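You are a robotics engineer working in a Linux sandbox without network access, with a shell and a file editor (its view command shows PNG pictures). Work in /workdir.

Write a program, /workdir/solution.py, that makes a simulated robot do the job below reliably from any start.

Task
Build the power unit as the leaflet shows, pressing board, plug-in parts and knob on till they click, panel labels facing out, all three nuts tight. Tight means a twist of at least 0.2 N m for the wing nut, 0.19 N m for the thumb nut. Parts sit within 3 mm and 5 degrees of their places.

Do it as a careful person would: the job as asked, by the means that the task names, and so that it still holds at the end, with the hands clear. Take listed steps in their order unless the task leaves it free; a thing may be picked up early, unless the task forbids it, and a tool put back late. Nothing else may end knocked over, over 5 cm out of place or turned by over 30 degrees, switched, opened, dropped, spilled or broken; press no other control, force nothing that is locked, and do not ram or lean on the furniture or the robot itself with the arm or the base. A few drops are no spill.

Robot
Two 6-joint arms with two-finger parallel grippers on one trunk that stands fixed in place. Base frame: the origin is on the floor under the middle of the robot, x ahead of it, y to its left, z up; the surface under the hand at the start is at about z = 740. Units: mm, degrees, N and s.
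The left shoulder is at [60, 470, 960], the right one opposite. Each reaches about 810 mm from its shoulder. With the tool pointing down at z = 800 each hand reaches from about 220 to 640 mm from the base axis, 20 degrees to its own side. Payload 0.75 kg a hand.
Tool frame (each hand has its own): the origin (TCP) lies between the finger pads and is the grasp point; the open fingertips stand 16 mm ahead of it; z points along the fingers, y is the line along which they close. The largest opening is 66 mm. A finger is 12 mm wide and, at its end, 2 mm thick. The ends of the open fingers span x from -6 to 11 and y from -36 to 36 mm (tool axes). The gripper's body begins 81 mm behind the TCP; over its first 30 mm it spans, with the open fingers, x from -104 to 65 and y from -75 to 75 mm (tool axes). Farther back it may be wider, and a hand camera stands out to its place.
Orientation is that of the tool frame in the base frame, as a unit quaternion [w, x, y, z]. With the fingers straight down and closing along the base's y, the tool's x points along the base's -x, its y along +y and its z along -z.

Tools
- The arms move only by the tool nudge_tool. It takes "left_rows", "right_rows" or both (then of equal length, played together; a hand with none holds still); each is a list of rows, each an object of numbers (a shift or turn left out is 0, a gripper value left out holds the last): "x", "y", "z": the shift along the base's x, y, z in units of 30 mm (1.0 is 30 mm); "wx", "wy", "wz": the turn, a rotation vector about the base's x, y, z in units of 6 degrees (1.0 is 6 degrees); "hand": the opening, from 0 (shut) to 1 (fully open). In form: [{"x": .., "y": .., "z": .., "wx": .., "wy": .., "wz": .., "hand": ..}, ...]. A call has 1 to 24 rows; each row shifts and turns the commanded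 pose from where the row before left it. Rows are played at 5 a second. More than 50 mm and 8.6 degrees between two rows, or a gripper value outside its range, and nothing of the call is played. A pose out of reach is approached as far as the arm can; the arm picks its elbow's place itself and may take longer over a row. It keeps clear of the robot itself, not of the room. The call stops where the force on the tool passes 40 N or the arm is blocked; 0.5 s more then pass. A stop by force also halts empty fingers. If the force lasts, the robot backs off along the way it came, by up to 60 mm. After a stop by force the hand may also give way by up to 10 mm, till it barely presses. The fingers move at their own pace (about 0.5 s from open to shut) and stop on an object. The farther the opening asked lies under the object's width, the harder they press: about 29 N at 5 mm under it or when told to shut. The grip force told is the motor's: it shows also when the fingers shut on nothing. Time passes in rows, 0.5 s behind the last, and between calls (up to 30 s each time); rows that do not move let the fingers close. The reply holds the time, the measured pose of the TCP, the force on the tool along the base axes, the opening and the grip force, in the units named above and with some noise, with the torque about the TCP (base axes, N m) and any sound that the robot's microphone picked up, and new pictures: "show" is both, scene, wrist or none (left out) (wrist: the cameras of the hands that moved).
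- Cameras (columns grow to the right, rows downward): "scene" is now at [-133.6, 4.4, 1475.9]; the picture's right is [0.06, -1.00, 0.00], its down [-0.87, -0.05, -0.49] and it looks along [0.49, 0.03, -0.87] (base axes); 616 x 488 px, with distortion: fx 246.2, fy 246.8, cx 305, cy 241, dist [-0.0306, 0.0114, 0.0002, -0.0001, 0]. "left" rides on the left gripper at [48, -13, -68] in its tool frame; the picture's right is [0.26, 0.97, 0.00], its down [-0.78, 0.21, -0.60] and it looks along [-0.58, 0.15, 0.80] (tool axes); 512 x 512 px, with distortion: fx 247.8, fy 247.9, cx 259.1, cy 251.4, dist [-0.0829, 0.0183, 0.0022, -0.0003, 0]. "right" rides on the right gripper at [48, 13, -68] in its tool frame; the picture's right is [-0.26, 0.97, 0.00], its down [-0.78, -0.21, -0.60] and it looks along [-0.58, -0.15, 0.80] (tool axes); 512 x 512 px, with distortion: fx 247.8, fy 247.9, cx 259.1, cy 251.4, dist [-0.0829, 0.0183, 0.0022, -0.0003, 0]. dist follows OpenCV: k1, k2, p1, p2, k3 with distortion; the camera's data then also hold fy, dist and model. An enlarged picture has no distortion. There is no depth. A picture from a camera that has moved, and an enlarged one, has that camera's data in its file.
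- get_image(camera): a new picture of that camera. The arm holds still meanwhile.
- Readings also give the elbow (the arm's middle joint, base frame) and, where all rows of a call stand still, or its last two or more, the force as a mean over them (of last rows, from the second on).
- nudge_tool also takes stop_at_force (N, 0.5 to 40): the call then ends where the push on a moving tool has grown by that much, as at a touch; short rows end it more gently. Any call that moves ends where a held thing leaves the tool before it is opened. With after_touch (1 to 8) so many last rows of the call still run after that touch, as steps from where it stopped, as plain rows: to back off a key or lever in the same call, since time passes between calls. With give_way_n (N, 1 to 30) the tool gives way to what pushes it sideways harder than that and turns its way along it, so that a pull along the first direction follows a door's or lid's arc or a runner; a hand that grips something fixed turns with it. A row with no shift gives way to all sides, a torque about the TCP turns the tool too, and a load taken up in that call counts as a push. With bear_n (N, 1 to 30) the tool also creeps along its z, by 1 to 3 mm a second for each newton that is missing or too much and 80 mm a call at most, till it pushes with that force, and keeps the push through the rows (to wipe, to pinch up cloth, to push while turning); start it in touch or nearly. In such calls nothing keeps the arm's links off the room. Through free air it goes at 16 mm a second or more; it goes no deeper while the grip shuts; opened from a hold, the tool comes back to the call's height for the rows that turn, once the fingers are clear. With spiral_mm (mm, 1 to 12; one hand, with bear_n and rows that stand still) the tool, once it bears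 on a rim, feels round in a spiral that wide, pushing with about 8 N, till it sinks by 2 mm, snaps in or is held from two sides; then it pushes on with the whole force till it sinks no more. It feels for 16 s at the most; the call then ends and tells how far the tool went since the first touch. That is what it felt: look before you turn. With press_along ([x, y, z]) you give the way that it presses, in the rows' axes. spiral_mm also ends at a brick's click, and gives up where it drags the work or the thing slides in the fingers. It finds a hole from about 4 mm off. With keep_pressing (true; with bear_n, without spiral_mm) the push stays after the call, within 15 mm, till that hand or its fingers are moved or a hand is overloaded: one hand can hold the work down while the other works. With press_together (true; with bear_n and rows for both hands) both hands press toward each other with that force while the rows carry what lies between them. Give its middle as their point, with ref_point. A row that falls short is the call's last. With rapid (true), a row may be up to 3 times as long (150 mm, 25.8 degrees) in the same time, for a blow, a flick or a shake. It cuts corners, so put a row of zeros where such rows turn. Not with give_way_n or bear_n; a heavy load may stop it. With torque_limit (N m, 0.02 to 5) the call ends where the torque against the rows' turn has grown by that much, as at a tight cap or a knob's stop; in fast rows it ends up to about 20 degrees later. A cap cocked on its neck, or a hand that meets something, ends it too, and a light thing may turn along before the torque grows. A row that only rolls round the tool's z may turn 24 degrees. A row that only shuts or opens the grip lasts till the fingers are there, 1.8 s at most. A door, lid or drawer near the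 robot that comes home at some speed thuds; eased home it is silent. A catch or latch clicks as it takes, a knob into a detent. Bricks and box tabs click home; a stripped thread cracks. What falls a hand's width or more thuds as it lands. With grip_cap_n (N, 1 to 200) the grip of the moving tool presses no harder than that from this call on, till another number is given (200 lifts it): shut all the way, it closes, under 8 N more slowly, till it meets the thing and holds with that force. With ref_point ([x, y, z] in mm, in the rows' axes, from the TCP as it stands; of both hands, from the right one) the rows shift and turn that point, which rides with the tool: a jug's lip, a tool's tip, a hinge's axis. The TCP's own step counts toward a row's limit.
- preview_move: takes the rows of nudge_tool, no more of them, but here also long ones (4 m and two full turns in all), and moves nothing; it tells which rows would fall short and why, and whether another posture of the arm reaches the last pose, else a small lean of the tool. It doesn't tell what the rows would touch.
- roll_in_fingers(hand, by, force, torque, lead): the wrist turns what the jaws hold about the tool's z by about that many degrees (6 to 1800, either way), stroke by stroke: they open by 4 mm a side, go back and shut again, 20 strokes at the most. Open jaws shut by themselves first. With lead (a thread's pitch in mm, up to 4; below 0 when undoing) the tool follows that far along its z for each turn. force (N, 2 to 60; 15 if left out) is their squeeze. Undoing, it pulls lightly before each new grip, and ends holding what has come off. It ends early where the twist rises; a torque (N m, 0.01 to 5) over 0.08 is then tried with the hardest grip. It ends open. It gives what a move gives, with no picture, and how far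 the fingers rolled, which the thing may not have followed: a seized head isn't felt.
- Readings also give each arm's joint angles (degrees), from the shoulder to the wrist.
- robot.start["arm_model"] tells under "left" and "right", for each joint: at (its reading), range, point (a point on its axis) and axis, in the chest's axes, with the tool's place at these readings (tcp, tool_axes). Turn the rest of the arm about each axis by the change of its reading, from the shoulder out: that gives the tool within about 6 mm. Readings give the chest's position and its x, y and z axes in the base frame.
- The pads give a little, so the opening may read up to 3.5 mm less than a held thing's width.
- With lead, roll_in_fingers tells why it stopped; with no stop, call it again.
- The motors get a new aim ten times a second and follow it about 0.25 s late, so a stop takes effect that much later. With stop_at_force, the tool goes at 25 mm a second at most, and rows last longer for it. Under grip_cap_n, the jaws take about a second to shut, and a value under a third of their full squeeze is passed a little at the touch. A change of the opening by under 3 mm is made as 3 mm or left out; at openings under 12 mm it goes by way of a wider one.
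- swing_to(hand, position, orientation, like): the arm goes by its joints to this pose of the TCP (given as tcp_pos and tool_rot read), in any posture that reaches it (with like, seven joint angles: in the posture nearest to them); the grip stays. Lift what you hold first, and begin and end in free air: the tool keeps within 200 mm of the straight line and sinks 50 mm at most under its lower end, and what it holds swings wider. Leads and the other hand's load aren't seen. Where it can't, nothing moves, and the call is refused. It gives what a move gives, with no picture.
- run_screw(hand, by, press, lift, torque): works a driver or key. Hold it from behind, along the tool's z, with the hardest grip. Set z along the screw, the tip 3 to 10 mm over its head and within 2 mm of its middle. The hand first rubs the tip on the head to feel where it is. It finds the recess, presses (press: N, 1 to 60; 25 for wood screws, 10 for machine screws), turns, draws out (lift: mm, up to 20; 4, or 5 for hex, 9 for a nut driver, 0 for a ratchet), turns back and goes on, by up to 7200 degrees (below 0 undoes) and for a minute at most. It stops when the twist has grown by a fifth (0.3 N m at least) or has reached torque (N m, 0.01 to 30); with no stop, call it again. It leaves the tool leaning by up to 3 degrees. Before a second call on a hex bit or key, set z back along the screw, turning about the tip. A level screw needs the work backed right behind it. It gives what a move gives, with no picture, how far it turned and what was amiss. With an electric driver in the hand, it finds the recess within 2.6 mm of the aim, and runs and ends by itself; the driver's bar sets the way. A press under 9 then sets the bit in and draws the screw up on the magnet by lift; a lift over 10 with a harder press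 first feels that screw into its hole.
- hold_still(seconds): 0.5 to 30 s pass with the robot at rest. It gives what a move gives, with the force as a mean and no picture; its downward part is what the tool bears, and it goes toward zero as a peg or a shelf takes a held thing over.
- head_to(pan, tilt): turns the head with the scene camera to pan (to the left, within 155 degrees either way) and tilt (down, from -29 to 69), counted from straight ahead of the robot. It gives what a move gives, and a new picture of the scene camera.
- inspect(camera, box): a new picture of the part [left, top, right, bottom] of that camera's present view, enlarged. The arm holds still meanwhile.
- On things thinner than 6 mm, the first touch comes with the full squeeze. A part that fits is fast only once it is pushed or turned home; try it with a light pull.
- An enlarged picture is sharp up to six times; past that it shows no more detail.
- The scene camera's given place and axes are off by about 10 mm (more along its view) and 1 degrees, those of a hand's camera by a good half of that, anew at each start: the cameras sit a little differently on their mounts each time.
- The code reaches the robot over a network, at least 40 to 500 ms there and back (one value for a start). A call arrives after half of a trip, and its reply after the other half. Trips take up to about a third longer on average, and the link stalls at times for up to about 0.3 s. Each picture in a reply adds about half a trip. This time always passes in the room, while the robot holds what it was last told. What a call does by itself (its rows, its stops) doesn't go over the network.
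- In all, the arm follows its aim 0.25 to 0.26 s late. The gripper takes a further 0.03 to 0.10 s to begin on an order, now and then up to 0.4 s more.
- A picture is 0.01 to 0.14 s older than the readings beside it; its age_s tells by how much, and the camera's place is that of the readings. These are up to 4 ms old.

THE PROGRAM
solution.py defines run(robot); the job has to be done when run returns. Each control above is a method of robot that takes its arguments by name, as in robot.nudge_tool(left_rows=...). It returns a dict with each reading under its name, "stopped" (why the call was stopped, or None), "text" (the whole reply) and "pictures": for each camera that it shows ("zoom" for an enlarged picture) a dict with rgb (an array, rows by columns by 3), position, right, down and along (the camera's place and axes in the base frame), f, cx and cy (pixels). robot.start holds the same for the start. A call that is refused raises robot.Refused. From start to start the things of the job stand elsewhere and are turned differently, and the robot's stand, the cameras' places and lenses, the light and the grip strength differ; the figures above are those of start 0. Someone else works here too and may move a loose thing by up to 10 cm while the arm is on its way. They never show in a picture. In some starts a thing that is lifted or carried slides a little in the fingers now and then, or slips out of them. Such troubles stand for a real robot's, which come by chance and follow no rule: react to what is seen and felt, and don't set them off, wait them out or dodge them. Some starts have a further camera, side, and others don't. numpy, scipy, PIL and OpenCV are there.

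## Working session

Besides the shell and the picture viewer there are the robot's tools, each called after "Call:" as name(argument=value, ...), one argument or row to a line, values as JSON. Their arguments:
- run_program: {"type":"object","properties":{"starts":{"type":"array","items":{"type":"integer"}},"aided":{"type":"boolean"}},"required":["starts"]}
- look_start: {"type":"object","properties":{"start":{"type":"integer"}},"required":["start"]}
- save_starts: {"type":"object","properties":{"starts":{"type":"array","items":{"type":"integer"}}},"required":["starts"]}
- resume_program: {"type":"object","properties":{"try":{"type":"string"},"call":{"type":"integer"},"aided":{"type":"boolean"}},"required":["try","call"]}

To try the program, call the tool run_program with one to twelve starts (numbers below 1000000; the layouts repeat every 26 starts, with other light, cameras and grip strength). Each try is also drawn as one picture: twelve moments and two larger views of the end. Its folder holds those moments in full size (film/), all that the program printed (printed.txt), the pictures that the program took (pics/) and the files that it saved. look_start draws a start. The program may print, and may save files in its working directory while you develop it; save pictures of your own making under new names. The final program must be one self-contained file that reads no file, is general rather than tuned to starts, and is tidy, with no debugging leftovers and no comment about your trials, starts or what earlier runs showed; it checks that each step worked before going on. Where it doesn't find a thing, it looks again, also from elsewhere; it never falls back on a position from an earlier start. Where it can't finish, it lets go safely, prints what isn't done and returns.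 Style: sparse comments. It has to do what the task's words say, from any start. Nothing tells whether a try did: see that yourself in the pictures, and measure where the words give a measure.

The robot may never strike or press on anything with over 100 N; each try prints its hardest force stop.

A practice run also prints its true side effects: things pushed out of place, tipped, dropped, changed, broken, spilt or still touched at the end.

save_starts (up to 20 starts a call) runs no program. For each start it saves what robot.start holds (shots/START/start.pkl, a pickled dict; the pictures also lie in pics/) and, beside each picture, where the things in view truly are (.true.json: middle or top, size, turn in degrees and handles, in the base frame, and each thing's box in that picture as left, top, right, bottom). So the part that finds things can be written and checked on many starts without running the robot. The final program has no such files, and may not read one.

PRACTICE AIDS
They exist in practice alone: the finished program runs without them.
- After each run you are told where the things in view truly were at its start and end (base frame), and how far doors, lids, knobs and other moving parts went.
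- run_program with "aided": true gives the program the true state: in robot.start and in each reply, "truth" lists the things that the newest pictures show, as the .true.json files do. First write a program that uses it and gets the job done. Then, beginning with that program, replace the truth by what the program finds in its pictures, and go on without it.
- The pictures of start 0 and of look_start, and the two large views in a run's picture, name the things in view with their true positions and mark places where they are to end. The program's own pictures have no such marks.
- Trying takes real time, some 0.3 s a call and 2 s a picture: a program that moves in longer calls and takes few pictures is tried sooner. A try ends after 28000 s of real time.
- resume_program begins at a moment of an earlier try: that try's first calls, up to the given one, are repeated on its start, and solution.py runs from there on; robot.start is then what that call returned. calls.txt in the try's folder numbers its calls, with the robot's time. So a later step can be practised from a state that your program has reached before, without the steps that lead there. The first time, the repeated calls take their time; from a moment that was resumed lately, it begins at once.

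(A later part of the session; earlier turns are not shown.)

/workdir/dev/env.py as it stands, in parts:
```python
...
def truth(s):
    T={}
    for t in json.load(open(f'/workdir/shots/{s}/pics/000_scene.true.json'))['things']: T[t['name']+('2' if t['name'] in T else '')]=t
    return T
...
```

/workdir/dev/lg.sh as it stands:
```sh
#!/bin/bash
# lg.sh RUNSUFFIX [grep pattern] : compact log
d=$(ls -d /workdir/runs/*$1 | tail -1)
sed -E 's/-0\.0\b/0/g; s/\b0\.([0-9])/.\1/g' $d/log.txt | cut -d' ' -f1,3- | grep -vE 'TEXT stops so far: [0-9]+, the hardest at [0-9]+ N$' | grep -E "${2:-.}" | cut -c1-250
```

```bash
cd /workdir && cat src/i_things.py; grep -n -A6 'thumb nut\|wing nut' src/c_parts.py | head -60
```

```text
# ---------------------------------------------------------------- how parts are gripped, and where they go

PAD = np.array([3.7, 0.0, 14.0])
YAWS = 24
ANY_TURN = np.array([rz(2 * np.pi * k / YAWS) for k in range(YAWS)])
DECISIVE = 20.0


def hand_points(fine):
    """Points on the shut hand's underside in tool axes, and how far each moves per mm of opening."""
    points = []
    for side, d in product((-1, 1), (0, 3, 6, 10, 14, 19, 25, 32, 40, 49, 59, 70) if fine else (0, 18, 40, 65)):
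        gap = 5.5 if fine else 20
        xs = np.linspace(-1.3 - 0.364 * d, 8.7 + 0.218 * d + 8 * (d > 55), 2 + int((10 + 0.6 * d) / gap))
        ys = np.linspace(1.65 + 0.377 * d, 0.1 * d, 1 + int(0.28 * d / gap + 0.5))
        points += [(x, side * y, TIP - d, side / 2) for x in xs for y in ys]
    for x0, x1, half, z in ((-24, 24, 82, -75), (40, 58, 22, -68), (65, 66, 25, -81), (-110, -40, 25, -88), (-112, -110, 25, -135),
                            (-30, 30, 30, -140), (-30, 30, 30, -210)):
        points += [(x, y, z, 0) for x in np.linspace(x0, x1, 1 + round((x1 - x0) / 22))
                   for y in np.linspace(-half, half, 1 + round(half / 11))]
    points = np.array(points)
    return points[:, :3], points[:, 3:] * (0, 1, 0)


HAND_POINTS = {fine: hand_points(fine) for fine in (False, True)}


def hand_at(width, fine=False):
    points, motion = HAND_POINTS[fine]
    return points + np.asarray(width)[..., None, None] * motion


class Kind:
    """A sort of part. A pinch is the closing axis (or its angle from y), the width there, the point between the pads
    and, if it is a poor one, a price.
    `same` and `alike` count the turns about z that leave the part as it is, or nearly so.
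    The hand may lean by `most` degrees, and open by `room` more than the width. A part that `rolls` does so in the grip."""

    def __init__(self, name, pinches, same=1, alike=1, lying="z", fallen="", most=180, room=30, rolls=False):
        self.name, self.shape, self.room, self.rolls = name, SHAPES[name], room, rolls
        self.same, self.twins = ANY_TURN[::YAWS // same], ANY_TURN[::YAWS // alike]
        self.prior = spread(6, 1.5, 0.7, 12) if lying else spread(1.5, 0.3, 0.12, 2)
        self.lying, self.rests = rests(self.shape, lying), rests(self.shape, lying + fallen)
        grasps = []
        for (axis, width, point, *price), flip, lean in product(pinches, (0, 180)[:1 + same % 2], range(-180, 180, 10)):
            frame = rx(90 * DEG) if axis == "z" else rz({"x": 90, "y": 0}.get(axis, axis) * DEG)
            G = shift(point) @ frame @ rz(flip * DEG) @ ry(lean * DEG) @ DOWN @ shift(-PAD)
            if (axis == "z" or abs(lean) <= most) and self.shape.distance(apply(G, hand_at(width + 3, True))).min() > 0.3:
                grasps.append((G, width, sum(price)))
        self.grasps, self.widths, self.prices = (np.array([g[k] for g in grasps]) for k in range(3))
        low, high = self.shape.low, self.shape.high
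        xs, ys = (np.linspace(low[k], high[k], 2 + int((high[k] - low[k]) / 18)) for k in (0, 1))
        self.hull = np.array(list(product(xs, ys, (low[2], high[2])[:1 + (self.shape.radius < 50)])))
        self.top = np.r_[pinches[0][2][:2] if pinches else (0, 0), high[2]]
        if same == YAWS:
            self.hull[:, :2] *= np.minimum(1, high[0] / (norm(self.hull[:, :2], axis=1, keepdims=True) + 1e-9))

    def lookalikes(self, pose, overturned=False):
        """Other ways in which the part could lie on this spot."""
        middle, floor = apply(pose, self.shape.middle), apply(pose, self.shape.corners)[:, 2].min()
        for rest in (rest for rest in self.rests if overturned or rest[2, 2] * pose[2, 2] > -0.8):
            axis = np.argmin(abs(rest[2, :3]))
            first = heading(pose[:, np.argmin(abs(pose[2, :3]))]) - heading(rest[:, axis])
            for T in ANY_TURN[:YAWS // len(self.same) if abs(rest[2, 2]) > 0.9 else YAWS:2]:
                yield shift(*middle[:2], floor) @ T @ rz(first) @ rest


KINDS = {kind.name: kind for kind in (
    Kind("chassis", []),
    Kind("stud", [("y", 6, (0, 0, 6.5))], same=YAWS, most=40),
    Kind("rack", []),
    Kind("fuse holder", []),
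    Kind("lid", [("y", 13, (0, 0, 21))], most=40),
    Kind("board", [("x", 22, (-4.7, 2, 16)), ("y", 22, (-4.7, 2, 14))], most=50, room=12),
    Kind("front panel", [("y", 2, (0, 0, 42))], alike=2, lying="", most=30),
    Kind("rear panel", [("y", 2, (0, 0, 42))], alike=2, lying="", most=30),
    Kind("fuse", [("y", 14, (0, 0, 7))], same=2, most=40),
    Kind("transformer", [("y", 54, (0, 0, 18))], same=YAWS, fallen="x"),
    Kind("seat", [("y", 20, (0, 0, 9.5))], same=YAWS, most=50),
    Kind("relay", [("x", 20, (0, 0, 20)), ("y", 28, (0, 0, 20)), ("z", 32, (0, 0, 16))], alike=2,
         lying="zxy", fallen="Z"),
    Kind("capacitor", [("x", 23.5, (0, 0, 29)), ("y", 23.5, (0, 0, 29)), ("z", 43, (0, 0, 21.5)),
                       ("x", 26, (0, 0, 4.5), 2), ("y", 26, (0, 0, 4.5), 2)], alike=4, lying="zx", fallen="Z", rolls=True),
    Kind("terminal block", [("x", 40, (0, 0, 16)), ("y", 14, (0, 0, 16)), ("z", 24, (0, 0, 12))],
         alike=2, lying="zy", fallen="xZ"),
    Kind("knob", [("y", 24, (0, 0, 9))], same=YAWS, fallen="xZ"),
    Kind("choke", [(101.25, 25, (0, 0, 14)), (11.25, 25, (0, 0, 14)),
                   ("x", 25, (0, 0, 17), 1), ("x", 32, (0, 0, 3.5), 1), ("y", 28, (0, 0, 3.5), 1), ("z", 21, (0, 0, 10.5), 1)],
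         alike=2, fallen="xyZ", rolls=True),
    Kind("thumb nut", [("y", 25.5, (0, 0, 7))], same=YAWS, fallen="xZ"),
    Kind("disc", [("y", 46, (0, 0, 6))], same=YAWS, most=50),
    Kind("fan", [("x", 15, (0, 0, 38)), ("y", 50, (0, 0, 38)), ("x", 15, (0, 0, 25), 1), ("y", 50, (0, 0, 25), 1),
                 ("z", 50, (0, 0, 25), 1)], alike=2, fallen="x"),
    Kind("heat sink", [("x", 50, (0, 0, 21)), ("y", 30, (0, 0, 21))], same=2, fallen="xyZ"),
    Kind("wing nut", [("x", 34, (0, 0, 10))], same=2, most=50, fallen="y"))}


class Site:
    """A part's place on its host. The part meets the host `entry` mm above it, and has found its way in
    when less than `snug` mm are left. It comes down from a little aside (`shy`) if a wall is near.
    Beyond `reach` from the shoulder, the unit is drawn nearer first."""

    def __init__(self, part, host, place, entry, snug=3.2, clicks=False, torque=0.0, shy=(0, 0, 0), reach=620):
        self.part, self.host, self.pose, self.entry, self.snug = part, host, shift(place), entry, snug
        self.clicks, self.torque, self.shy, self.reach = clicks, torque, shy, reach


NUT_GRIPS = {"wing nut": (14, shift(0, 0, 5) @ DOWN @ shift(-PAD)), "thumb nut": (25.5, shift(0, 0, 5.5) @ DOWN @ shift(-PAD))}
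STEPS = [
    Site("seat", "chassis", (-80, 34, 6), 53, reach=655),
    Site("board", "chassis", (40, 0, 11.7), 9, 4.3, clicks=True, shy=(-8, 0, 0), reach=655),
    Site("transformer", "chassis", (-80, 34, 9), 12, reach=655),
    Site("disc", "chassis", (-80, 34, 39), 20, reach=655),
    Site("wing nut", "chassis", (-80, 34, 48), 11, 7.5, torque=0.2, reach=582),
    Site("choke", "board", (-48, -38, 2), 6, clicks=True),
    Site("capacitor", "board", (-50, 2, 2), 6, clicks=True),
    Site("capacitor", "board", (-50, 40, 2), 6, clicks=True),
    Site("heat sink", "board", (34, 40, 2), 6, clicks=True),
    Site("relay", "board", (-6, -42, 2), 6, clicks=True),
    Site("fuse", "board", (43, -8, 7), 11, 5.7, clicks=True),
    Site("fuse", "board", (43, -40, 7), 11, 5.7, clicks=True),
    Site("terminal block", "chassis", (70, -98, 6), 6, clicks=True),
    Site("fan", "chassis", (-80, -40, 6), 16),
    Site("front panel", "chassis", (0, -75, 6), 62, 8, reach=595),
    Site("rear panel", "chassis", (0, 75, 6), 62, 8, reach=595),
    Site("lid", "chassis", (0, 0, 68), 15),
    Site("knob", "lid", (70, -48, 4), 12.5, clicks=True),
    Site("thumb nut", "chassis", (-126, 0, 70), 13, 9.5, torque=0.19, reach=578),
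    Site("thumb nut", "chassis", (126, 0, 70), 13, 9.5, torque=0.19, reach=578)]


class Thing:
    """A thing in the room; once built in, it rides on its host."""

    def __init__(self, name, pose):
        self.name, self.kind, self.shape = name, KINDS[name], SHAPES[name]
        self.host, self.local = None, pose
        self.lost = self.fallen = False
        self.votes = np.zeros(len(self.kind.twins))

    @property
    def pose(self):
        return self.host.pose @ self.local if self.host else self.local

    @pose.setter
    def pose(self, T):
        if self.host:
            self.host.pose = T @ inv(self.local)
        else:
            self.local = T

    @property
    def middle(self):
        return apply(self.pose, self.shape.middle)

    @property
    def as_it_lies(self):
        """Its resting pose, in a list, unless that is upright."""
        return [T for T in (rest @ twin for rest, twin in product(self.kind.rests[1:], self.kind.twins))
                if T[2, :3] @ self.pose[2, :3] > 0.9][:1]

    @property
    def told(self):
        """Whether it is known which way round it is."""
        return (self.votes[0] - self.votes[1:] >= DECISIVE).all()

    def vote(self, votes):
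        votes = self.votes + votes
        self.pose, votes = self.pose @ self.kind.twins[votes.argmax()], np.roll(votes, -votes.argmax())
        self.votes = votes - votes[1:].max()


class Load:
    """A thing in a hand: its pose in tool axes, once the fingers have centred it."""

    def __init__(self, arm, thing, grasp, width):
        self.arm, self.thing, self.width, self.score, self.seen = arm, thing, width, 0.0, False
        T = inv(arm.tool) @ thing.pose
        pad, closing = apply(T @ grasp, PAD), (T @ grasp)[:3, 1]
        square = turn(unit(np.cross(closing, (0, 1, 0))) * np.arccos(min(closing[1], 1)))
        self.pose = self.taken = shift(0, -pad[1], 0) @ about(pad, square) @ T

    @property
    def held(self):
        return self.arm.width > 0.35 * self.width - 0.5

    @property
    def hull(self):
        return apply(self.pose, self.thing.kind.hull)

    def height_over(self, place):
        return (self.arm.tool @ self.pose - place)[2, 3]
120:    "wing nut": wing_nut_solids(),
121-    "choke": [*plug(32, 28, 5, "black"), rod(12.6, 7, 20.5, "yellow"), spot(circle(5.7), 20.5, "copper")],
122-    "capacitor": capacitor_solids(),
123-    "heat sink": [prism(rect(50, 30), 0, 6, "black", "bs"),
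124-                  *[prism(rect(1.6, 30, 6.05 * k), 6, 31.8, "black", "ts" if abs(k) == 4 else "") for k in range(-4, 5)]],
125-    "relay": relay_solids(),
126-    "fuse": fuse_solids(),
--
134:    "thumb nut": [rod(7, 0, 2.5, "brass", "b"), rod(12.6, 2.5, 13, "brass"), rod(3.35, -0.05, 13.05, "ink", "bt")],
135-    "rack": stand_solids(230, 66, 84, 20, 4.5, 20, 18),
136-    "fuse holder": stand_solids(84, 70, 19.5, 18, 9, 9, 17),
137-    "leaflet": [block(0, 350, -215, 215, -3, 0, "white").at(ry(-LEAFLET_LEAN))],
138-}.items()}
139-
140-
```

```bash
cd /workdir && cat dev/sheet.py; dev/lg.sh 042_start9 . | awk '$1>=1740 && $1<=1800' | grep -v readings | cut -c1-100 | awk '{printf "%s; ", $0} END {print ""}'; awk '$1>=1811 && $1<=1830' runs/042_start9/trace.txt; python3 dev/sheet.py 042_start9 400 1805 1834 1909 1912
```

```text
import sys,glob,cv2,os;sys.path.insert(0,'/workdir/dev')
from vis import *
d=sorted(glob.glob(f'/workdir/runs/*{sys.argv[1]}'))[-1];sz=int(sys.argv[2]);N=sorted(int(os.path.basename(f)[:-4]) for f in glob.glob(d+'/v/*.pkl'));ims=[]
for a in sys.argv[3:]:
    lo,hi=map(int,(a+'-'+a).split('-')[:2])
    for n in N:
        if lo<=n<=hi:
            if os.path.exists(f'{d}/v/{n}.jpg'): ims.append(cv2.imread(f'{d}/v/{n}.jpg')[...,::-1])
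            else: im=bright(cv2.imdecode(pickle.load(open(f'{d}/v/{n}.pkl','rb'))['jpg'],1),.7);cv2.putText(im,str(n),(3,20),0,.7,(255,255,0),2);ims.append(im)
save('c1',grid(ims,min(len(ims),1600//sz),(sz,sz)));print(len(ims))
1740 twist .03 23.40; 1741 twist .01 23.40; 1742 twist -.02 23.40; 1748 sight thumb nut .61 .86 576 [.3 .3 -.1 .0 .0 .1]; 1748 nut [126.1 .2 72.1]; 1753 at [-1.0 -1.6 -1.7 -.2 .1 -.3]; 1754 grip 23.80 27.30; 1755 twist -.03 23.80; 1756 twist .01 23.80; 1757 twist -.02 23.80; 1758 twist .00 23.80; 1759 twist -.07 23.80; 1760 twist -.03 23.80; 1761 twist -.03 23.80; 1762 twist -.03 23.80; 1763 twist -.04 23.80; 1764 twist .01 23.80; 1765 twist -.06 23.80; 1766 twist -.01 23.80; 1767 twist .02 23.80; 1768 twist -.01 23.80; 1769 twist -.03 23.80; 1770 twist -.02 23.80; 1776 sight thumb nut .64 .86 572 [0 0 .2 .0 .0 4.8]; 1776 nut [126.0 -.1 71.1]; 1781 at [-.4 -.3 .3 .2 .4 -.3]; 1782 grip 23.80 26.10; 1783 twist -.03 23.80; 1784 twist -.01 23.80; 1785 twist -.02 23.80; 1786 twist .01 23.80; 1787 twist .04 23.80; 1788 twist -.03 23.80; 1789 twist .01 23.80; 1790 twist .04 23.80; 1791 twist -.01 23.80; 1792 twist .01 23.80; 1793 twist -.02 23.80; 1794 twist .03 23.80; 1795 twist .04 23.80; 1796 twist .02 23.80; 1797 twist .06 23.40; 1799 twist .16 23.40; 
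1811 r 2 [0.0 0.0 0.0] [409.3 -43.7 813.4] [51.9 47.4 60.7 -1.6 69.8 -139.3] [-8.3 -9.3 1.4] 23.4
1812 r 4 [-0.0 4.7 0.3] [411.1 -43.5 813.1] [52.1 48.1 59.6 -2.3 70.4 -120.3] [-8.8 -12.2 2.0] 23.8
1813 r 1 [0.0 0.0 0.0] [411.1 -43.5 813.1] [52.1 48.1 59.6 -2.3 70.4 -120.1] [-9.4 -12.6 2.1] 23.8
1814 r 1 [0.0 0.0 0.0] [411.1 -43.5 813.1] [52.1 48.1 59.6 -2.3 70.4 -120.0] [-8.8 -11.1 2.1] 23.8
1815 r 1 [0.0 0.0 0.0] [411.1 -43.5 813.1] [52.1 48.1 59.6 -2.3 70.4 -119.9] [-9.5 -12.4 1.4] 23.8
1816 r 1 [-0.2 1.4 15.1] [410.4 -43.3 813.2] [52.1 47.8 60.1 -2.1 69.9 -115.0] [11.7 13.9 -2.7] 23.8
1817 r 1 [-0.2 0.6 -0.2] [409.5 -43.0 813.0] [52.3 47.8 60.1 -2.2 69.9 -109.4] [4.9 7.6 -4.7] 23.8
1818 r 4 [0.8 -0.2 -14.8] [407.3 -41.0 813.1] [52.7 48.5 58.8 -2.5 70.9 -90.2] [-4.9 -6.0 3.3] 23.4
1819 r 1 [0.0 0.0 0.0] [407.3 -41.0 813.1] [52.7 48.5 58.8 -2.5 70.9 -89.9] [-5.0 -6.1 3.3] 23.4
1820 r 1 [0.0 0.0 0.0] [407.3 -41.0 813.1] [52.7 48.5 58.8 -2.5 70.9 -89.8] [-4.9 -6.1 3.0] 23.4
1821 r 1 [0.0 0.0 0.0] [407.3 -41.0 813.1] [52.7 48.5 58.8 -2.5 70.9 -89.6] [-5.5 -5.5 3.3] 23.4
1822 r 1 [2.3 0.6 15.4] [406.3 -40.0 813.4] [52.8 48.5 58.8 -2.3 70.8 -85.2] [6.0 10.1 -4.3] 23.8
1823 r 1 [0.0 0.0 0.0] [406.5 -39.9 813.3] [52.8 48.5 58.8 -2.3 70.7 -85.0] [7.6 12.6 -5.1] 23.8
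1824 r 1 [0.0 0.0 0.0] [406.5 -39.9 813.4] [52.7 48.5 58.8 -2.2 70.7 -84.9] [8.8 12.2 -3.9] 23.8
1825 r 1 [0.0 0.0 0.0] [406.5 -39.9 813.4] [52.7 48.5 58.8 -2.2 70.7 -84.8] [7.7 11.9 -4.7] 23.8
1826 r 1 [1.2 -0.3 0.1] [406.3 -38.6 813.3] [52.8 48.5 58.8 -2.2 70.4 -79.5] [8.6 13.8 -7.1] 23.4
1827 r 4 [-0.0 0.2 -15.4] [404.9 -34.9 813.5] [53.3 49.4 57.0 -2.6 71.4 -58.4] [-7.6 -7.4 0.3] 21.4
1828 r 4 [2.3 -0.0 0.1] [406.0 -30.6 814.3] [53.3 50.0 55.7 -2.5 71.4 -39.0] [-2.4 1.6 -0.4] 15.2
1829 r 1 [0.8 0.5 15.9] [401.6 -28.1 814.8] [53.8 50.0 55.5 -2.4 71.8 -37.8] [-2.0 -1.9 0.6] 0.0
1830 r 2 [0.0 0.0 0.0] [401.6 -28.1 814.8] [53.8 50.0 55.5 -2.4 71.8 -37.8] [-1.1 -2.5 0.4] 0.0
4
```

View /workdir/pics/c1.png

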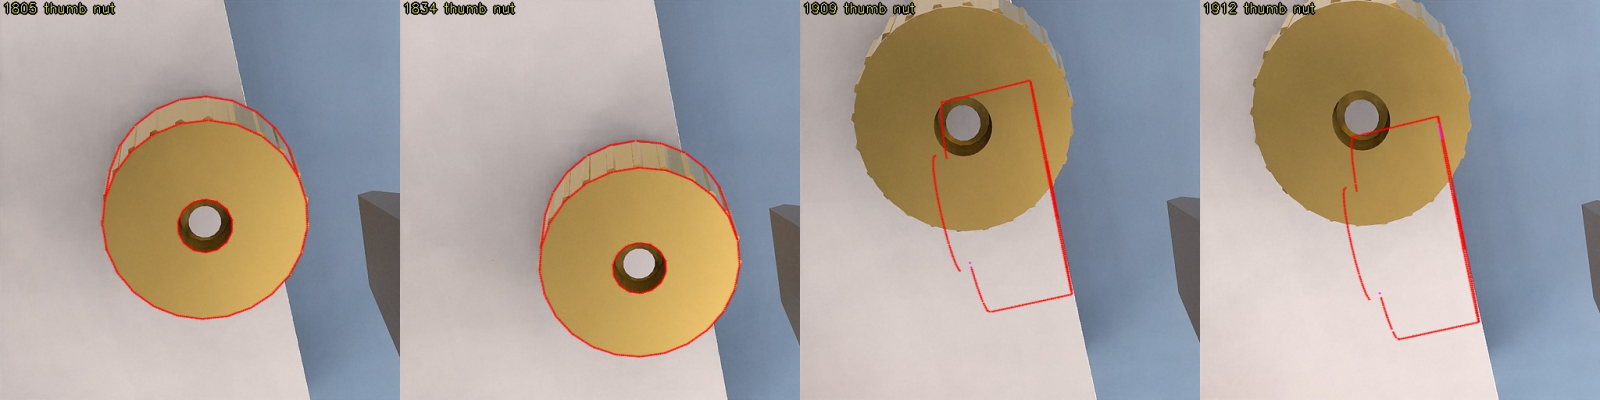

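```bash
cd /workdir && ls runs/042_start9 | grep -v state; cat runs/042_start9/printed.txt | head -20; tail -5 runs/042_start9/calls.txt; ls runs/042_start9/film | head -30; python3 - <<'E'
import pickle
f=open('/workdir/runs/042_start9/truth.pkl','rb');L=[]
try:
    while 1: L.append(pickle.load(f))
except EOFError: pass
print(len(L),L[-1][0]);print(str(L[-1][1])[:2500])
E
```

```text
calls.txt
film
film.png
log.txt
pics
printed.txt
solution.py
trace.txt
truth.pkl
v
1912 2529.2 s inspect
1913 2530.7 s nudge_tool
1914 2531.8 s nudge_tool
1915 2532.0 s inspect
1916 2533.4 s nudge_tool
00_0s.png
01_51s.png
02_151s.png
03_236s.png
04_360s.png
05_684s.png
06_845s.png
07_1153s.png
08_1419s.png
09_1746s.png
10_2379s.png
11_2534s.png
105 1605
[{'name': 'unit chassis', 'centre': [369.0, 79.0, 781.0], 'size': [264.0, 192.0, 83.0], 'yaw': -77.0, 'tilt': 0, 'foot_top_z': [740.0, 823.0]}, {'name': 'white transformer seat', 'centre': [400.0, 167.0, 753.0], 'size': [54.0, 54.0, 15.0], 'yaw': -82.0, 'tilt': 0, 'foot_top_z': [746.0, 761.0]}, {'name': 'ring transformer', 'centre': [401.0, 166.0, 764.0], 'size': [54.0, 54.0, 30.0], 'yaw': -96.0, 'tilt': 0, 'foot_top_z': [749.0, 779.0]}, {'name': 'clamp disc', 'centre': [400.0, 167.0, 783.0], 'size': [46.0, 46.0, 9.0], 'yaw': -131.0, 'tilt': 0, 'foot_top_z': [779.0, 788.0]}, {'name': 'case fan', 'centre': [327.0, 151.0, 771.0], 'size': [15.0, 50.0, 50.0], 'yaw': -77.0, 'tilt': 0, 'foot_top_z': [746.0, 796.0]}, {'name': 'white front panel', 'centre': [310.0, 65.0, 777.0], 'size': [248.0, 2.0, 61.0], 'yaw': -77.0, 'tilt': 0, 'foot_top_z': [746.0, 807.0]}, {'name': 'black rear panel', 'centre': [457.0, 99.0, 777.0], 'size': [248.0, 2.0, 61.0], 'yaw': -77.0, 'tilt': 0, 'foot_top_z': [746.0, 807.0]}, {'name': 'unit lid', 'centre': [383.0, 82.0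, 821.0], 'size': [268.0, 164.0, 26.0], 'yaw': -77.0, 'tilt': 0, 'foot_top_z': [808.0, 835.0]}, {'name': 'main board', 'centre': [392.0, 43.0, 764.0], 'size': [150.0, 124.0, 24.0], 'yaw': -77.0, 'tilt': 0, 'foot_top_z': [752.0, 776.0]}, {'name': 'blue capacitor', 'centre': [383.0, 92.0, 776.0], 'size': [26.0, 26.0, 43.0], 'yaw': -77.0, 'tilt': 0, 'foot_top_z': [754.0, 797.0]}, {'name': 'blue capacitor', 'centre': [420.0, 100.0, 776.0], 'size': [26.0, 26.0, 43.0], 'yaw': -77.0, 'tilt': 0, 'foot_top_z': [754.0, 797.0]}, {'name': 'yellow choke', 'centre': [344.0, 81.0, 765.0], 'size': [32.0, 28.0, 21.0], 'yaw': -78.0, 'tilt': 0, 'foot_top_z': [754.0, 775.0]}, {'name': 'red relay', 'centre': [350.0, 39.0, 770.0], 'size': [22.0, 30.0, 32.0], 'yaw': -77.0, 'tilt': 0, 'foot_top_z': [754.0, 786.0]}, {'name': 'black heat sink', 'centre': [438.0, 18.0, 770.0], 'size': [50.0, 30.0, 32.0], 'yaw': 102.0, 'tilt': 0, 'foot_top_z': [754.0, 786.0]}, {'name': 'white fuse', 'centre': [362.0, -8.0, 766.0], 'size': [51.0, 14.0, 14.0], 'yaw': -77.0, 'tilt': 10, 'foot_top_z': [757.0, 774.0]}, {'name': 'white fuse', 'centre': [393.0, -1.0, 766.0], 'size': [51.0, 14.0, 14.0], 'yaw': -77.0, 'tilt': 8, 'foot_top_z': [758.0, 774.0]}]
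```

```bash
cd /workdir && for r in 9 13 3 20 1 5 11; do echo == $r; dev/lg.sh 042_start$r 'readings' | awk '{n=NF; if (n>=7) printf "%s %s %s %s %s f%s; ", $1,$3,$4,$5,$6,$7} END {print ""}'; done
```

```text
== 9
558 [32.0 28.0 22.0 23.0] f.06; 562 [30.0 27.0 29.0 26.0] f.07; 566 [31.0 30.0 23.0 24.0] f.07; 570 [48.0 38.0 38.0 36.0] f.07; 1550 [28.0 29.0 24.0 24.0] f.07; 1554 [45.0 40.0 32.0 33.0] f.07; 1815 [22.0 24.0 23.0 21.0] f.05; 1821 [29.0 20.0 20.0 15.0] f.05; 1825 [27.0 29.0 21.0 22.0] f.05; 1844 [30.0 30.0 31.0 21.0] f.05; 1848 [28.0 31.0 28.0 23.0] f.05; 1861 [35.0 34.0 29.0 26.0] f.05; 1865 [28.0 25.0 24.0 21.0] f.05; 1871 [27.0 22.0 23.0 21.0] f.05; 1875 [24.0 21.0 19.0 17.0] f.05; 1895 [31.0 25.0 26.0 24.0] f.05; 1900 [24.0 22.0 18.0 21.0] f.05; 
== 13
588 [27.0 21.0 19.0 16.0] f.05; 592 [25.0 24.0 20.0 18.0] f.05; 596 [29.0 25.0 22.0 19.0] f.05; 600 [22.0 23.0 21.0 16.0] f.05; 604 [35.0 30.0 26.0 29.0] f.05; 608 [40.0 36.0 34.0 30.0] f.05; 1491 stopped in row 2 f(right; 1491 TROUBLE the right arm ffell; 1827 [38.0 30.0 29.0 25.0] f.05; 1831 [33.0 27.0 25.0 22.0] f.05; 1835 [35.0 37.0 29.0 27.0] f.05; 2078 [34.0 29.0 27.0 23.0] f.05; 2082 [35.0 28.0 23.0 25.0] f.05; 2086 [27.0 26.0 24.0 24.0] f.05; 2107 [22.0 24.0 19.0 14.0] f.05; 2127 [32.0 28.0 26.0 22.0] f.05; 2133 [34.0 30.0 26.0 28.0] f.05; 2137 [26.0 24.0 25.0 19.0] f.05; 2142 [34.0 30.0 25.0 21.0] f.05; 2150 [28.0 19.0 20.0 20.0] f.05; 2156 [28.0 27.0 23.0 23.0] f.05; 2173 [33.0 29.0 28.0 25.0] f.05; 2177 [32.0 27.0 24.0 24.0] f.05; 2188 [30.0 27.0 27.0 25.0] f.05; 2192 [33.0 29.0 26.0 23.0] f.05; 
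== 3
495 [25.0 21.0 18.0 15.0] f.05; 499 [39.0 34.0 30.0 27.0] f.05; 503 [42.0 36.0 33.0 32.0] f.05; 1002 stopped in row 3 f(left; 1002 TROUBLE the left arm ffell; 1735 [42.0 38.0 27.0 30.0] f.05; 1967 [31.0 28.0 21.0 21.0] f.04; 1971 [33.0 32.0 26.0 26.0] f.04; 1975 [32.0 28.0 27.0 23.0] f.04; 1979 [30.0 26.0 21.0 24.0] f.04; 2000 [34.0 31.0 28.0 23.0] f.04; 2004 [32.0 30.0 27.0 26.0] f.04; 2008 [27.0 27.0 22.0 16.0] f.04; 2014 [28.0 24.0 22.0 19.0] f.04; 2021 [32.0 25.0 20.0 25.0] f.04; 2025 [36.0 34.0 32.0 25.0] f.04; 
== 20
561 [30.0 31.0 19.0 20.0] f.05; 565 [33.0 29.0 28.0 25.0] f.05; 569 [34.0 28.0 24.0 26.0] f.05; 573 [36.0 33.0 32.0 27.0] f.05; 577 [46.0 36.0 35.0 28.0] f.05; 1770 [32.0 33.0 23.0 24.0] f.05; 1774 [32.0 27.0 30.0 22.0] f.05; 1778 [45.0 36.0 35.0 28.0] f.05; 2035 [33.0 30.0 24.0 22.0] f.04; 
== 1
563 [24.0 21.0 20.0 16.0] f.04; 567 [27.0 27.0 24.0 20.0] f.04; 571 [36.0 31.0 27.0 24.0] f.04; 575 [36.0 34.0 33.0 29.0] f.04; 1717 [28.0 26.0 24.0 21.0] f.05; 1721 [29.0 29.0 27.0 22.0] f.05; 1725 [45.0 38.0 31.0 35.0] f.05; 2010 [23.0 17.0 17.0 16.0] f.03; 2014 [26.0 18.0 16.0 15.0] f.03; 2018 [34.0 34.0 28.0 26.0] f.03; 
== 5
643 [24.0 20.0 19.0 15.0] f.04; 647 [27.0 24.0 20.0 19.0] f.04; 651 [33.0 29.0 27.0 25.0] f.04; 655 [37.0 31.0 31.0 24.0] f.04; 659 [42.0 36.0 35.0 32.0] f.04; 1082 stopped in row 2 f(left; 1807 [24.0 24.0 16.0 17.0] f.04; 1811 [34.0 29.0 27.0 24.0] f.04; 1815 [40.0 30.0 25.0 21.0] f.04; 1819 [43.0 38.0 30.0 31.0] f.04; 2165 [34.0 32.0 29.0 26.0] f.03; 
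== 11
508 [25.0 20.0 19.0 17.0] f.05; 512 [23.0 23.0 20.0 20.0] f.05; 516 [27.0 24.0 21.0 19.0] f.05; 520 [34.0 28.0 27.0 30.0] f.05; 524 [38.0 36.0 30.0 32.0] f.05; 1468 [36.0 32.0 26.0 27.0] f.04; 1472 [37.0 32.0 30.0 27.0] f.04; 1725 [30.0 22.0 18.0 24.0] f.04; 1729 [35.0 29.0 29.0 25.0] f.04; 1733 [39.0 33.0 31.0 26.0] f.04; 
```

```bash
cd /workdir && cat > dev/fin.py <<'E'
# fin.py RUN... : last true poses relative to the chassis
import pickle,sys,glob,numpy as np
for r in sys.argv[1:]:
    d=sorted(glob.glob(f'/workdir/runs/*{r}'))[-1];L=[]
    try:
        f=open(d+'/truth.pkl','rb')
        while 1: L.append(pickle.load(f))
    except Exception: pass
    if not L: continue
    n,T=max(L[-12:][::-1],key=lambda x:len(x[1]));c=next(t for t in T if 'chassis' in t['name'])
    print(r,n,'; '.join('%s y%d t%d'%(t['name'].split()[-1][:5],(t['yaw']-c['yaw']+90)%180-90,t['tilt']) for t in T if t['tilt']>1 or abs((t['yaw']-c['yaw']+90)%180-90)>1.5 and t['name'].split()[-1] not in('seat','transformer','disc')))
E
python3 dev/fin.py 042_start{1,3,5,9,11,13,20,119,121} 040_start4; sed -n 100,137p src/c_parts.py; grep -n -A12 'def fuse_solids' src/c_parts.py
```

```text
042_start1 1815 fuse y1 t9; fuse y1 t8
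042_start3 1771 fuse y0 t9; fuse y0 t9
042_start5 1968 nut y61 t0; knob y2 t0; leafl y15 t0
042_start9 1605 fuse y0 t10; fuse y0 t8
042_start11 1529 fuse y-1 t8; fuse y-1 t9
042_start13 1882 capac y2 t0; fuse y1 t11; fuse y1 t8
042_start20 1836 fuse y0 t9; fuse y0 t11
042_start119 1262 panel y-8 t0; panel y-8 t0; lid y-3 t0; fuse y1 t47; fuse y1 t42
042_start121 1310 fan y0 t180; panel y-8 t0; panel y-8 t0; lid y-7 t0; fuse y0 t9; fuse y0 t99
040_start4 1642 fuse y0 t9; fuse y0 t8
    plate = prism([(-121, 0), (121, 0), (124, 3), (124, 61.5), (-124, 61.5), (-124, 3)], -1, 1, colour)
    return [s.at(rx(90 * DEG)) for s in (plate, *prints)]


def stand_solids(length, width, x, y, gap, clip, height):
    return [prism(rect(length, width), 0, 4, "black"),
            *[prism(rect(clip, 3, i * x, j * y + k * gap), 4, height, "black", "")
              for i, j, k in product((-1, 1), repeat=3)]]


LEAFLET_LEAN = 60 * DEG
SHAPES = {name: Shape(solids) for name, solids in {
    "chassis": chassis_solids(),
    "stud": [rod(3, 0, 13, "white")],
    "board": board_solids(),
    "lid": lid_solids(),
    "seat": [rod(27, 0, 3, "white"), rod(9.9, 3, 15, "white"), spot(circle(3.4), 15, "grey")],
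    "transformer": [rod(23, 0, 3, "copper", "", r_top=26.3), rod(26.3, 3, 7.7, "copper", "s"), rod(27.3, 7.7, 21.2, "yellow"),
                    rod(26.15, 21.2, 28.5, "copper", "ts"), spot(circle(11.7), 28.5, "black")],
    "disc": [rod(23, 0, 9, "black"), spot(circle(3.4), 9, "ink")],
    "wing nut": wing_nut_solids(),
    "choke": [*plug(32, 28, 5, "black"), rod(12.6, 7, 20.5, "yellow"), spot(circle(5.7), 20.5, "copper")],
    "capacitor": capacitor_solids(),
    "heat sink": [prism(rect(50, 30), 0, 6, "black", "bs"),
                  *[prism(rect(1.6, 30, 6.05 * k), 6, 31.8, "black", "ts" if abs(k) == 4 else "") for k in range(-4, 5)]],
    "relay": relay_solids(),
    "fuse": fuse_solids(),
    "terminal block": terminal_solids(),
    "fan": [prism(rect(15, 50), 0, 50, "black"), spot(rect(8, 16, -25), 7.5, "white").at(ry(90 * DEG))],
    "front panel": panel_solids("white", [spot(rect(80, 25.5, -55, 34.7), 1.1, "black"),
                                          spot(rect(228, 3.2, 0, 7), 1.1, "teal")]),
    "rear panel": panel_solids("black", [prism(rect(60, 30, 60, 30), -1.1, -1, "white", "b"),
                                         *[prism(rect(4, 40, x, 30), -1.1, 1.1, "grey", "bt") for x in range(-105, -48, 8)]]),
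    "knob": [rod(12.1, 0, 17, "orange"), rod(3.4, -0.05, 0, "copper", "b")],
    "thumb nut": [rod(7, 0, 2.5, "brass", "b"), rod(12.6, 2.5, 13, "brass"), rod(3.35, -0.05, 13.05, "ink", "bt")],
    "rack": stand_solids(230, 66, 84, 20, 4.5, 20, 18),
    "fuse holder": stand_solids(84, 70, 19.5, 18, 9, 9, 17),
    "leaflet": [block(0, 350, -215, 215, -3, 0, "white").at(ry(-LEAFLET_LEAN))],
93:def fuse_solids():
94-    cap = [rod(7.07, 15.5, 25.1, "metal", "bs"), rod(7.07, 25.1, 25.6, "metal", "ts", r_top=6.6)]
95-    along_z = [rod(7, -15.5, 15.5, "white", "s"), *cap, *[s.at(rx(np.pi)) for s in cap]]
96-    return [s.at(shift(0, 0, 7.1) @ ry(90 * DEG)) for s in along_z]
97-
98-
99-def panel_solids(colour, prints):
100-    plate = prism([(-121, 0), (121, 0), (124, 3), (124, 61.5), (-124, 61.5), (-124, 3)], -1, 1, colour)
101-    return [s.at(rx(90 * DEG)) for s in (plate, *prints)]
102-
103-
104-def stand_solids(length, width, x, y, gap, clip, height):
105-    return [prism(rect(length, width), 0, 4, "black"),
```

```bash
cd /workdir && rm -rf bak/src_ctx10 && cp -r src bak/src_ctx10 && cat dev/ed.py && for r in 119 121 122 123; do echo == $r; dev/lg.sh 042_start$r 'DROPPED|GAVE UP|TROUBLE|examine|Error' | cut -c1-150; done; cat dev/droptest.py
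```

```text
def sub(p,*pairs):
    p='/workdir/'+p;s=open(p).read()
    for a,b in zip(pairs[::2],pairs[1::2]):
        assert s.count(a)==1,(s.count(a),a)
        s=s.replace(a,b)
    open(p,'w').write(s)
def cut(p,a,b,new):
    "replace from marker a up to (not including) marker b; b=None: to the end"
    p='/workdir/'+p;s=open(p).read();assert s.count(a)==1,(s.count(a),a);i=s.index(a);j=s.index(b,i+1) if b else len(s)
    open(p,'w').write(s[:i]+new+s[j:])
== 119
103 == DROPPED board [567.6 -62.2 791.3]
146 !!! TROUBLE the left arm fell short (stopped in row 3 (left hand): the held thing left the tool; the commanded pose is now the measured one)
203 == DROPPED transformer [317.9 237.9 782.4]
223 examine transformer .62 [341.1 246.6 754.2] [0 .0 10.0]
263 == DROPPED disc [267.1 152.6 782.6]
284 examine disc .72 [270.8 146.8 744.1] [.0 .1 10.0]
331 == DROPPED wing nut [398.6 47.2 783.6]
353 examine wing nut .57 [403.1 44.0 746.8] [.0 -.1 10.0]
367 == DROPPED choke [327.3 -318.7 776.4]
385 examine choke .64 [324.5 -324.0 748.3] [0 .1 10.0]
462 == DROPPED capacitor [393.3 -115.5 777.8]
483 examine capacitor .59 [390.7 -95.9 752.7] [10.0 0 -.2]
551 == DROPPED capacitor [297.3 -195.8 782.0]
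571 examine capacitor .50 [299.7 -204.0 750.5] [10.0 0 -.2]
588 examine capacitor .53 [299.4 -204.0 750.9] [10.0 .0 -.2]
653 !!! TROUBLE the right arm fell short (stopped in row 6 (right hand): the held thing left the tool; the commanded pose is now the measured one)
672 examine heat sink .76 [367.4 -240.1 754.6] [-.1 .1 10.0]
685 == DROPPED heat sink [367.9 -225.5 820.7]
704 examine heat sink .73 [363.0 -262.4 754.3] [.1 -.1 10.0]
799 == DROPPED relay [368.2 -168.2 783.3]
819 examine relay .65 [355.3 -182.7 748.8] [10.0 .0 -.3]
908 == DROPPED fuse [353.7 2.4 794.4]
929 examine fuse .67 [353.8 3.6 747.0] [.0 .0 10.0]
971 == DROPPED fuse [292.7 -16.1 798.1]
992 examine fuse .69 [286.3 16.5 751.3] [-2.0 .1 9.8]
1040 == DROPPED terminal block [286.5 76.5 785.8]
1061 examine terminal block .63 [279.9 87.3 746.7] [-.1 10.0 0]
1131 == DROPPED fan [450.2 -142.7 801.9]
1151 examine fan .70 [438.4 -134.5 764.5] [.2 0 10.0]
1221 == DROPPED knob [501.9 -247.7 780.9]
1239 examine knob .75 [497.7 -246.3 747.5] [.0 -.1 10.0]
1252 == DROPPED thumb nut [315.8 156.3 784.9]
1272 examine thumb nut .66 [316.7 149.7 747.4] [.0 .0 10.0]
== 121
142 == DROPPED board [566.6 -90.4 784.1]
204 == DROPPED transformer [432.1 -102.3 788.0]
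224 examine transformer .65 [445.1 -83.5 754.3] [.0 .0 10.0]
287 == DROPPED disc [320.0 52.3 776.6]
308 examine disc .72 [325.8 56.6 744.6] [0 -.1 10.0]
352 == DROPPED wing nut [523.9 -284.9 783.8]
370 examine wing nut .72 [519.6 -289.0 747.3] [.0 .1 10.0]
384 == DROPPED choke [404.7 -285.4 782.3]
402 examine choke .64 [384.9 -286.1 750.3] [.1 .1 10.0]
473 !!! TROUBLE a poor grip on the capacitor
477 !!! TROUBLE the capacitor is not where it was
497 examine capacitor .66 [624.2 28.2 752.9] [10.0 .2 -.4]
547 == DROPPED capacitor [584.4 19.2 794.5]
568 examine capacitor .63 [593.0 -10.2 753.1] [.1 10.0 -.2]
636 == DROPPED capacitor [377.3 -417.5 781.5]
654 examine capacitor .71 [392.3 -430.4 752.5] [10.0 0 -.3]
724 == DROPPED heat sink [366.2 -229.5 791.8]
743 examine heat sink .81 [386.9 -231.3 756.3] [0 .0 10.0]
810 == DROPPED relay [293.9 -144.5 777.5]
831 examine relay .72 [337.2 -182.2 750.7] [-10.0 .1 -.3]
907 == DROPPED fuse [360.7 -107.7 808.1]
926 examine fuse .73 [394.3 -122.3 749.8] [1.0 .0 9.9]
989 == DROPPED fuse [330.4 -112.1 805.5]
1008 examine fuse .88 [334.0 -115.9 756.3] [2.2 .3 9.7]
1073 == DROPPED terminal block [288.5 -86.0 787.7]
1092 examine terminal block .72 [284.4 -85.5 746.8] [.0 10.0 0]
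1183 == DROPPED fan [484.4 -317.9 801.9]
1201 examine fan .80 [464.8 -331.2 747.3] [-10.0 0 .0]
1271 == DROPPED knob [342.4 -308.4 779.8]
1289 examine knob .86 [346.8 -312.7 748.6] [.0 .0 10.0]
1301 == DROPPED thumb nut [455.2 -217.0 773.0]
1320 examine thumb nut .74 [451.1 -218.9 747.6] [.0 -.1 10.0]
== 122
106 == DROPPED board [490.6 46.4 782.7]
163 == DROPPED transformer [283.6 265.6 790.6]
182 examine transformer .72 [281.8 266.3 754.8] [.0 0 10.0]
222 == DROPPED disc [219.5 -6.2 878.2]
247 examine disc .73 [228.1 -15.8 744.1] [0 0 10.0]
298 == DROPPED wing nut [398.1 -215.3 780.1]
317 examine wing nut .68 [398.9 -234.9 746.0] [-3.0 9.5 0]
317 !!! TROUBLE no way to grip the wing nut and bring it there
318 !!! TROUBLE no way to grip the wing nut and bring it there
319 !!! TROUBLE no way to grip the wing nut and bring it there
320 == GAVE UP no way to grip the wing nut and bring it there
334 == DROPPED choke [529.7 -233.7 778.0]
351 examine choke .61 [538.7 -220.0 750.0] [-.1 0 10.0]
427 == DROPPED capacitor [312.4 146.9 791.9]
447 examine capacitor .72 [329.8 154.3 752.3] [10.0 0 -.3]
552 == DROPPED capacitor [361.0 44.0 784.1]
574 examine capacitor .67 [372.5 42.7 752.5] [10.0 0 -.3]
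646 == DROPPED heat sink [578.9 32.7 786.7]
667 examine heat sink .68 [587.9 40.4 756.5] [.0 .0 10.0]
736 == DROPPED relay [307.8 -64.1 786.6]
755 examine relay .67 [315.5 -51.4 750.8] [10.0 .1 -.3]
846 == DROPPED fuse [324.2 39.3 801.1]
866 examine fuse .69 [385.8 -45.9 747.5] [.0 1.5 -9.9]
866 !!! TROUBLE the fuse or its place is out of reach
867 !!! TROUBLE the fuse or its place is out of reach
868 !!! TROUBLE the fuse or its place is out of reach
869 == GAVE UP the fuse or its place is out of reach
869 !!! TROUBLE the fuse or its place is out of reach
870 !!! TROUBLE the fuse or its place is out of reach
871 !!! TROUBLE the fuse or its place is out of reach
872 == GAVE UP the fuse or its place is out of reach
887 == DROPPED terminal block [375.2 -116.3 778.8]
907 examine terminal block .70 [373.3 -130.8 747.1] [-.1 10.0 .1]
1002 == DROPPED fan [585.7 -99.9 798.8]
1022 examine fan .75 [612.9 -114.4 747.5] [-10.0 0 0]
1112 == DROPPED knob [263.2 -154.4 780.9]
1131 examine knob .82 [259.4 -154.8 748.6] [0 .0 10.0]
1143 == DROPPED thumb nut [250.5 149.6 786.6]
1163 examine thumb nut .59 [255.2 129.4 752.3] [9.9 -1.3 -.1]
1166 !!! TROUBLE the thumb nut is not where it was
1185 examine thumb nut .56 [255.0 129.3 752.4] [8.1 5.8 -.2]
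1188 !!! TROUBLE the thumb nut is not where it was
1207 examine thumb nut .58 [254.9 129.1 752.3] [6.6 7.5 -.2]
1210 !!! TROUBLE the thumb nut is not where it was
1211 == GAVE UP the thumb nut is not where it was
== 123
109 == DROPPED board [489.1 -67.4 791.6]
190 == DROPPED transformer [568.7 231.0 795.1]
206 examine transformer .73 [573.0 224.6 754.3] [-.1 .0 10.0]
246 == DROPPED disc [310.1 96.4 778.4]
267 examine disc .86 [319.3 114.3 744.3] [.0 0 10.0]
310 == DROPPED wing nut [518.1 -223.9 782.0]
327 examine wing nut .71 [541.6 -229.8 746.3] [-3.1 9.5 .0]
327 !!! TROUBLE no way to grip the wing nut and bring it there
328 !!! TROUBLE no way to grip the wing nut and bring it there
329 !!! TROUBLE no way to grip the wing nut and bring it there
330 == GAVE UP no way to grip the wing nut and bring it there
344 == DROPPED choke [348.1 -263.4 789.4]
363 examine choke .65 [349.8 -264.8 750.6] [.0 0 10.0]
434 == DROPPED capacitor [398.7 -128.3 776.9]
455 examine capacitor .74 [389.7 -116.7 752.5] [10.0 0 -.3]
525 == DROPPED capacitor [364.5 -339.4 777.6]
544 examine capacitor .73 [373.8 -331.3 752.5] [10.0 0 -.3]
618 == DROPPED heat sink [277.0 -179.5 794.3]
637 examine heat sink .76 [277.1 -163.7 756.2] [.0 .1 10.0]
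712 == DROPPED relay [459.9 -192.2 781.5]
731 examine relay .74 [479.8 -192.2 750.8] [10.0 .0 -.1]
798 !!! TROUBLE the left arm fell short (out of reach)
822 == DROPPED fuse [281.2 121.2 785.5]
843 examine fuse .71 [281.9 121.6 746.9] [0 0 10.0]
908 == DROPPED fuse [286.5 -64.9 801.5]
928 examine fuse .86 [292.6 -64.2 751.2] [.0 0 10.0]
937 !!! TROUBLE a poor grip on the fuse
947 !!! TROUBLE a poor grip on the fuse
957 !!! TROUBLE a poor grip on the fuse
959 == GAVE UP a poor grip on the fuse
975 == DROPPED terminal block [324.2 -10.5 778.2]
994 examine terminal block .75 [332.9 -7.1 747.1] [0 10.0 0]
1081 == DROPPED fan [607.4 -293.7 804.9]
1097 examine fan .80 [634.3 -284.1 746.5] [-10.0 0 .0]
1162 == DROPPED knob [472.7 -308.4 785.2]
1180 examine knob .81 [471.2 -317.1 748.2] [.0 0 10.0]
1194 == DROPPED thumb nut [257.8 189.6 785.3]
1213 examine thumb nut .72 [255.3 192.9 747.2] [0 0 10.0]
# practice: let each part fall once in mid-carry, then go on with the job
def droptest(J,steps,seed):
    H,W=J.hands,J.world;rng=np.random.default_rng(seed)
    for i in steps:
        site=STEPS[i];J.sites=STEPS[i:];dump(H,i);host=W.named(site.host)
        t=min((t for t in W.things if t.name==site.part and not t.host),key=lambda t:norm(t.middle-host.middle))
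        def fall():
            J.get_ready(t) if i<14 else 0;J.refind(t);r=W.route_aside(t) if i>14 or i==4 else J.open_route(t,site);H.pick(t,r);a=H.load.arm
            _,P,_=r.put(a,inv(H.load.pose),H.load.width);way=unit((P-a.tool)[:3,3]*(1,1,0))
            for k in range(50):
                T=shift(way*rng.uniform(0,45)+UP*rng.uniform(8,25))@about(apply(a.tool,PAD),turn(unit(rng.normal(size=3)*(1,1,0))*rng.uniform(15,55)*DEG*(1 if t.shape.radius<50 else .2)))@a.tool
                if a.kin.strain(T)<2 and r.relief.lift(apply(T,np.vstack([hand_at(60),H.load.hull])))<-5: a.slide(T,20);break
            a.grip(66);a.grip(0);log('== DROPPED',t.name,apply(a.tool@H.load.pose,t.shape.middle));J.recover()
        try:
            if i not in(0,): J.persist(fall)
            if i<14 and i!=4: J.build(site)
            else:
                def right():
                    J.refind(t);log('== rest',t.pose[2,:3]*10)
                    if t.pose[2,2]<.9:
                        G=shift(*t.middle[:2],BENCH)@ANY_TURN;r=Route(W.arms,t.kind,W.relief(t),G);r.add_stops(W.free,t.kind.rests,[t.middle]);H.set_down(H.carry(t,r),r.relief);W.sight(W.face(t.middle,150,UP,W.arms),t,t.kind.prior,8)
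                J.persist(right)
        except Trouble as e:
            log('== GAVE UP',e)
            if H.load: H.load.arm.grip(66);H.load=None
            t.lost=False
```

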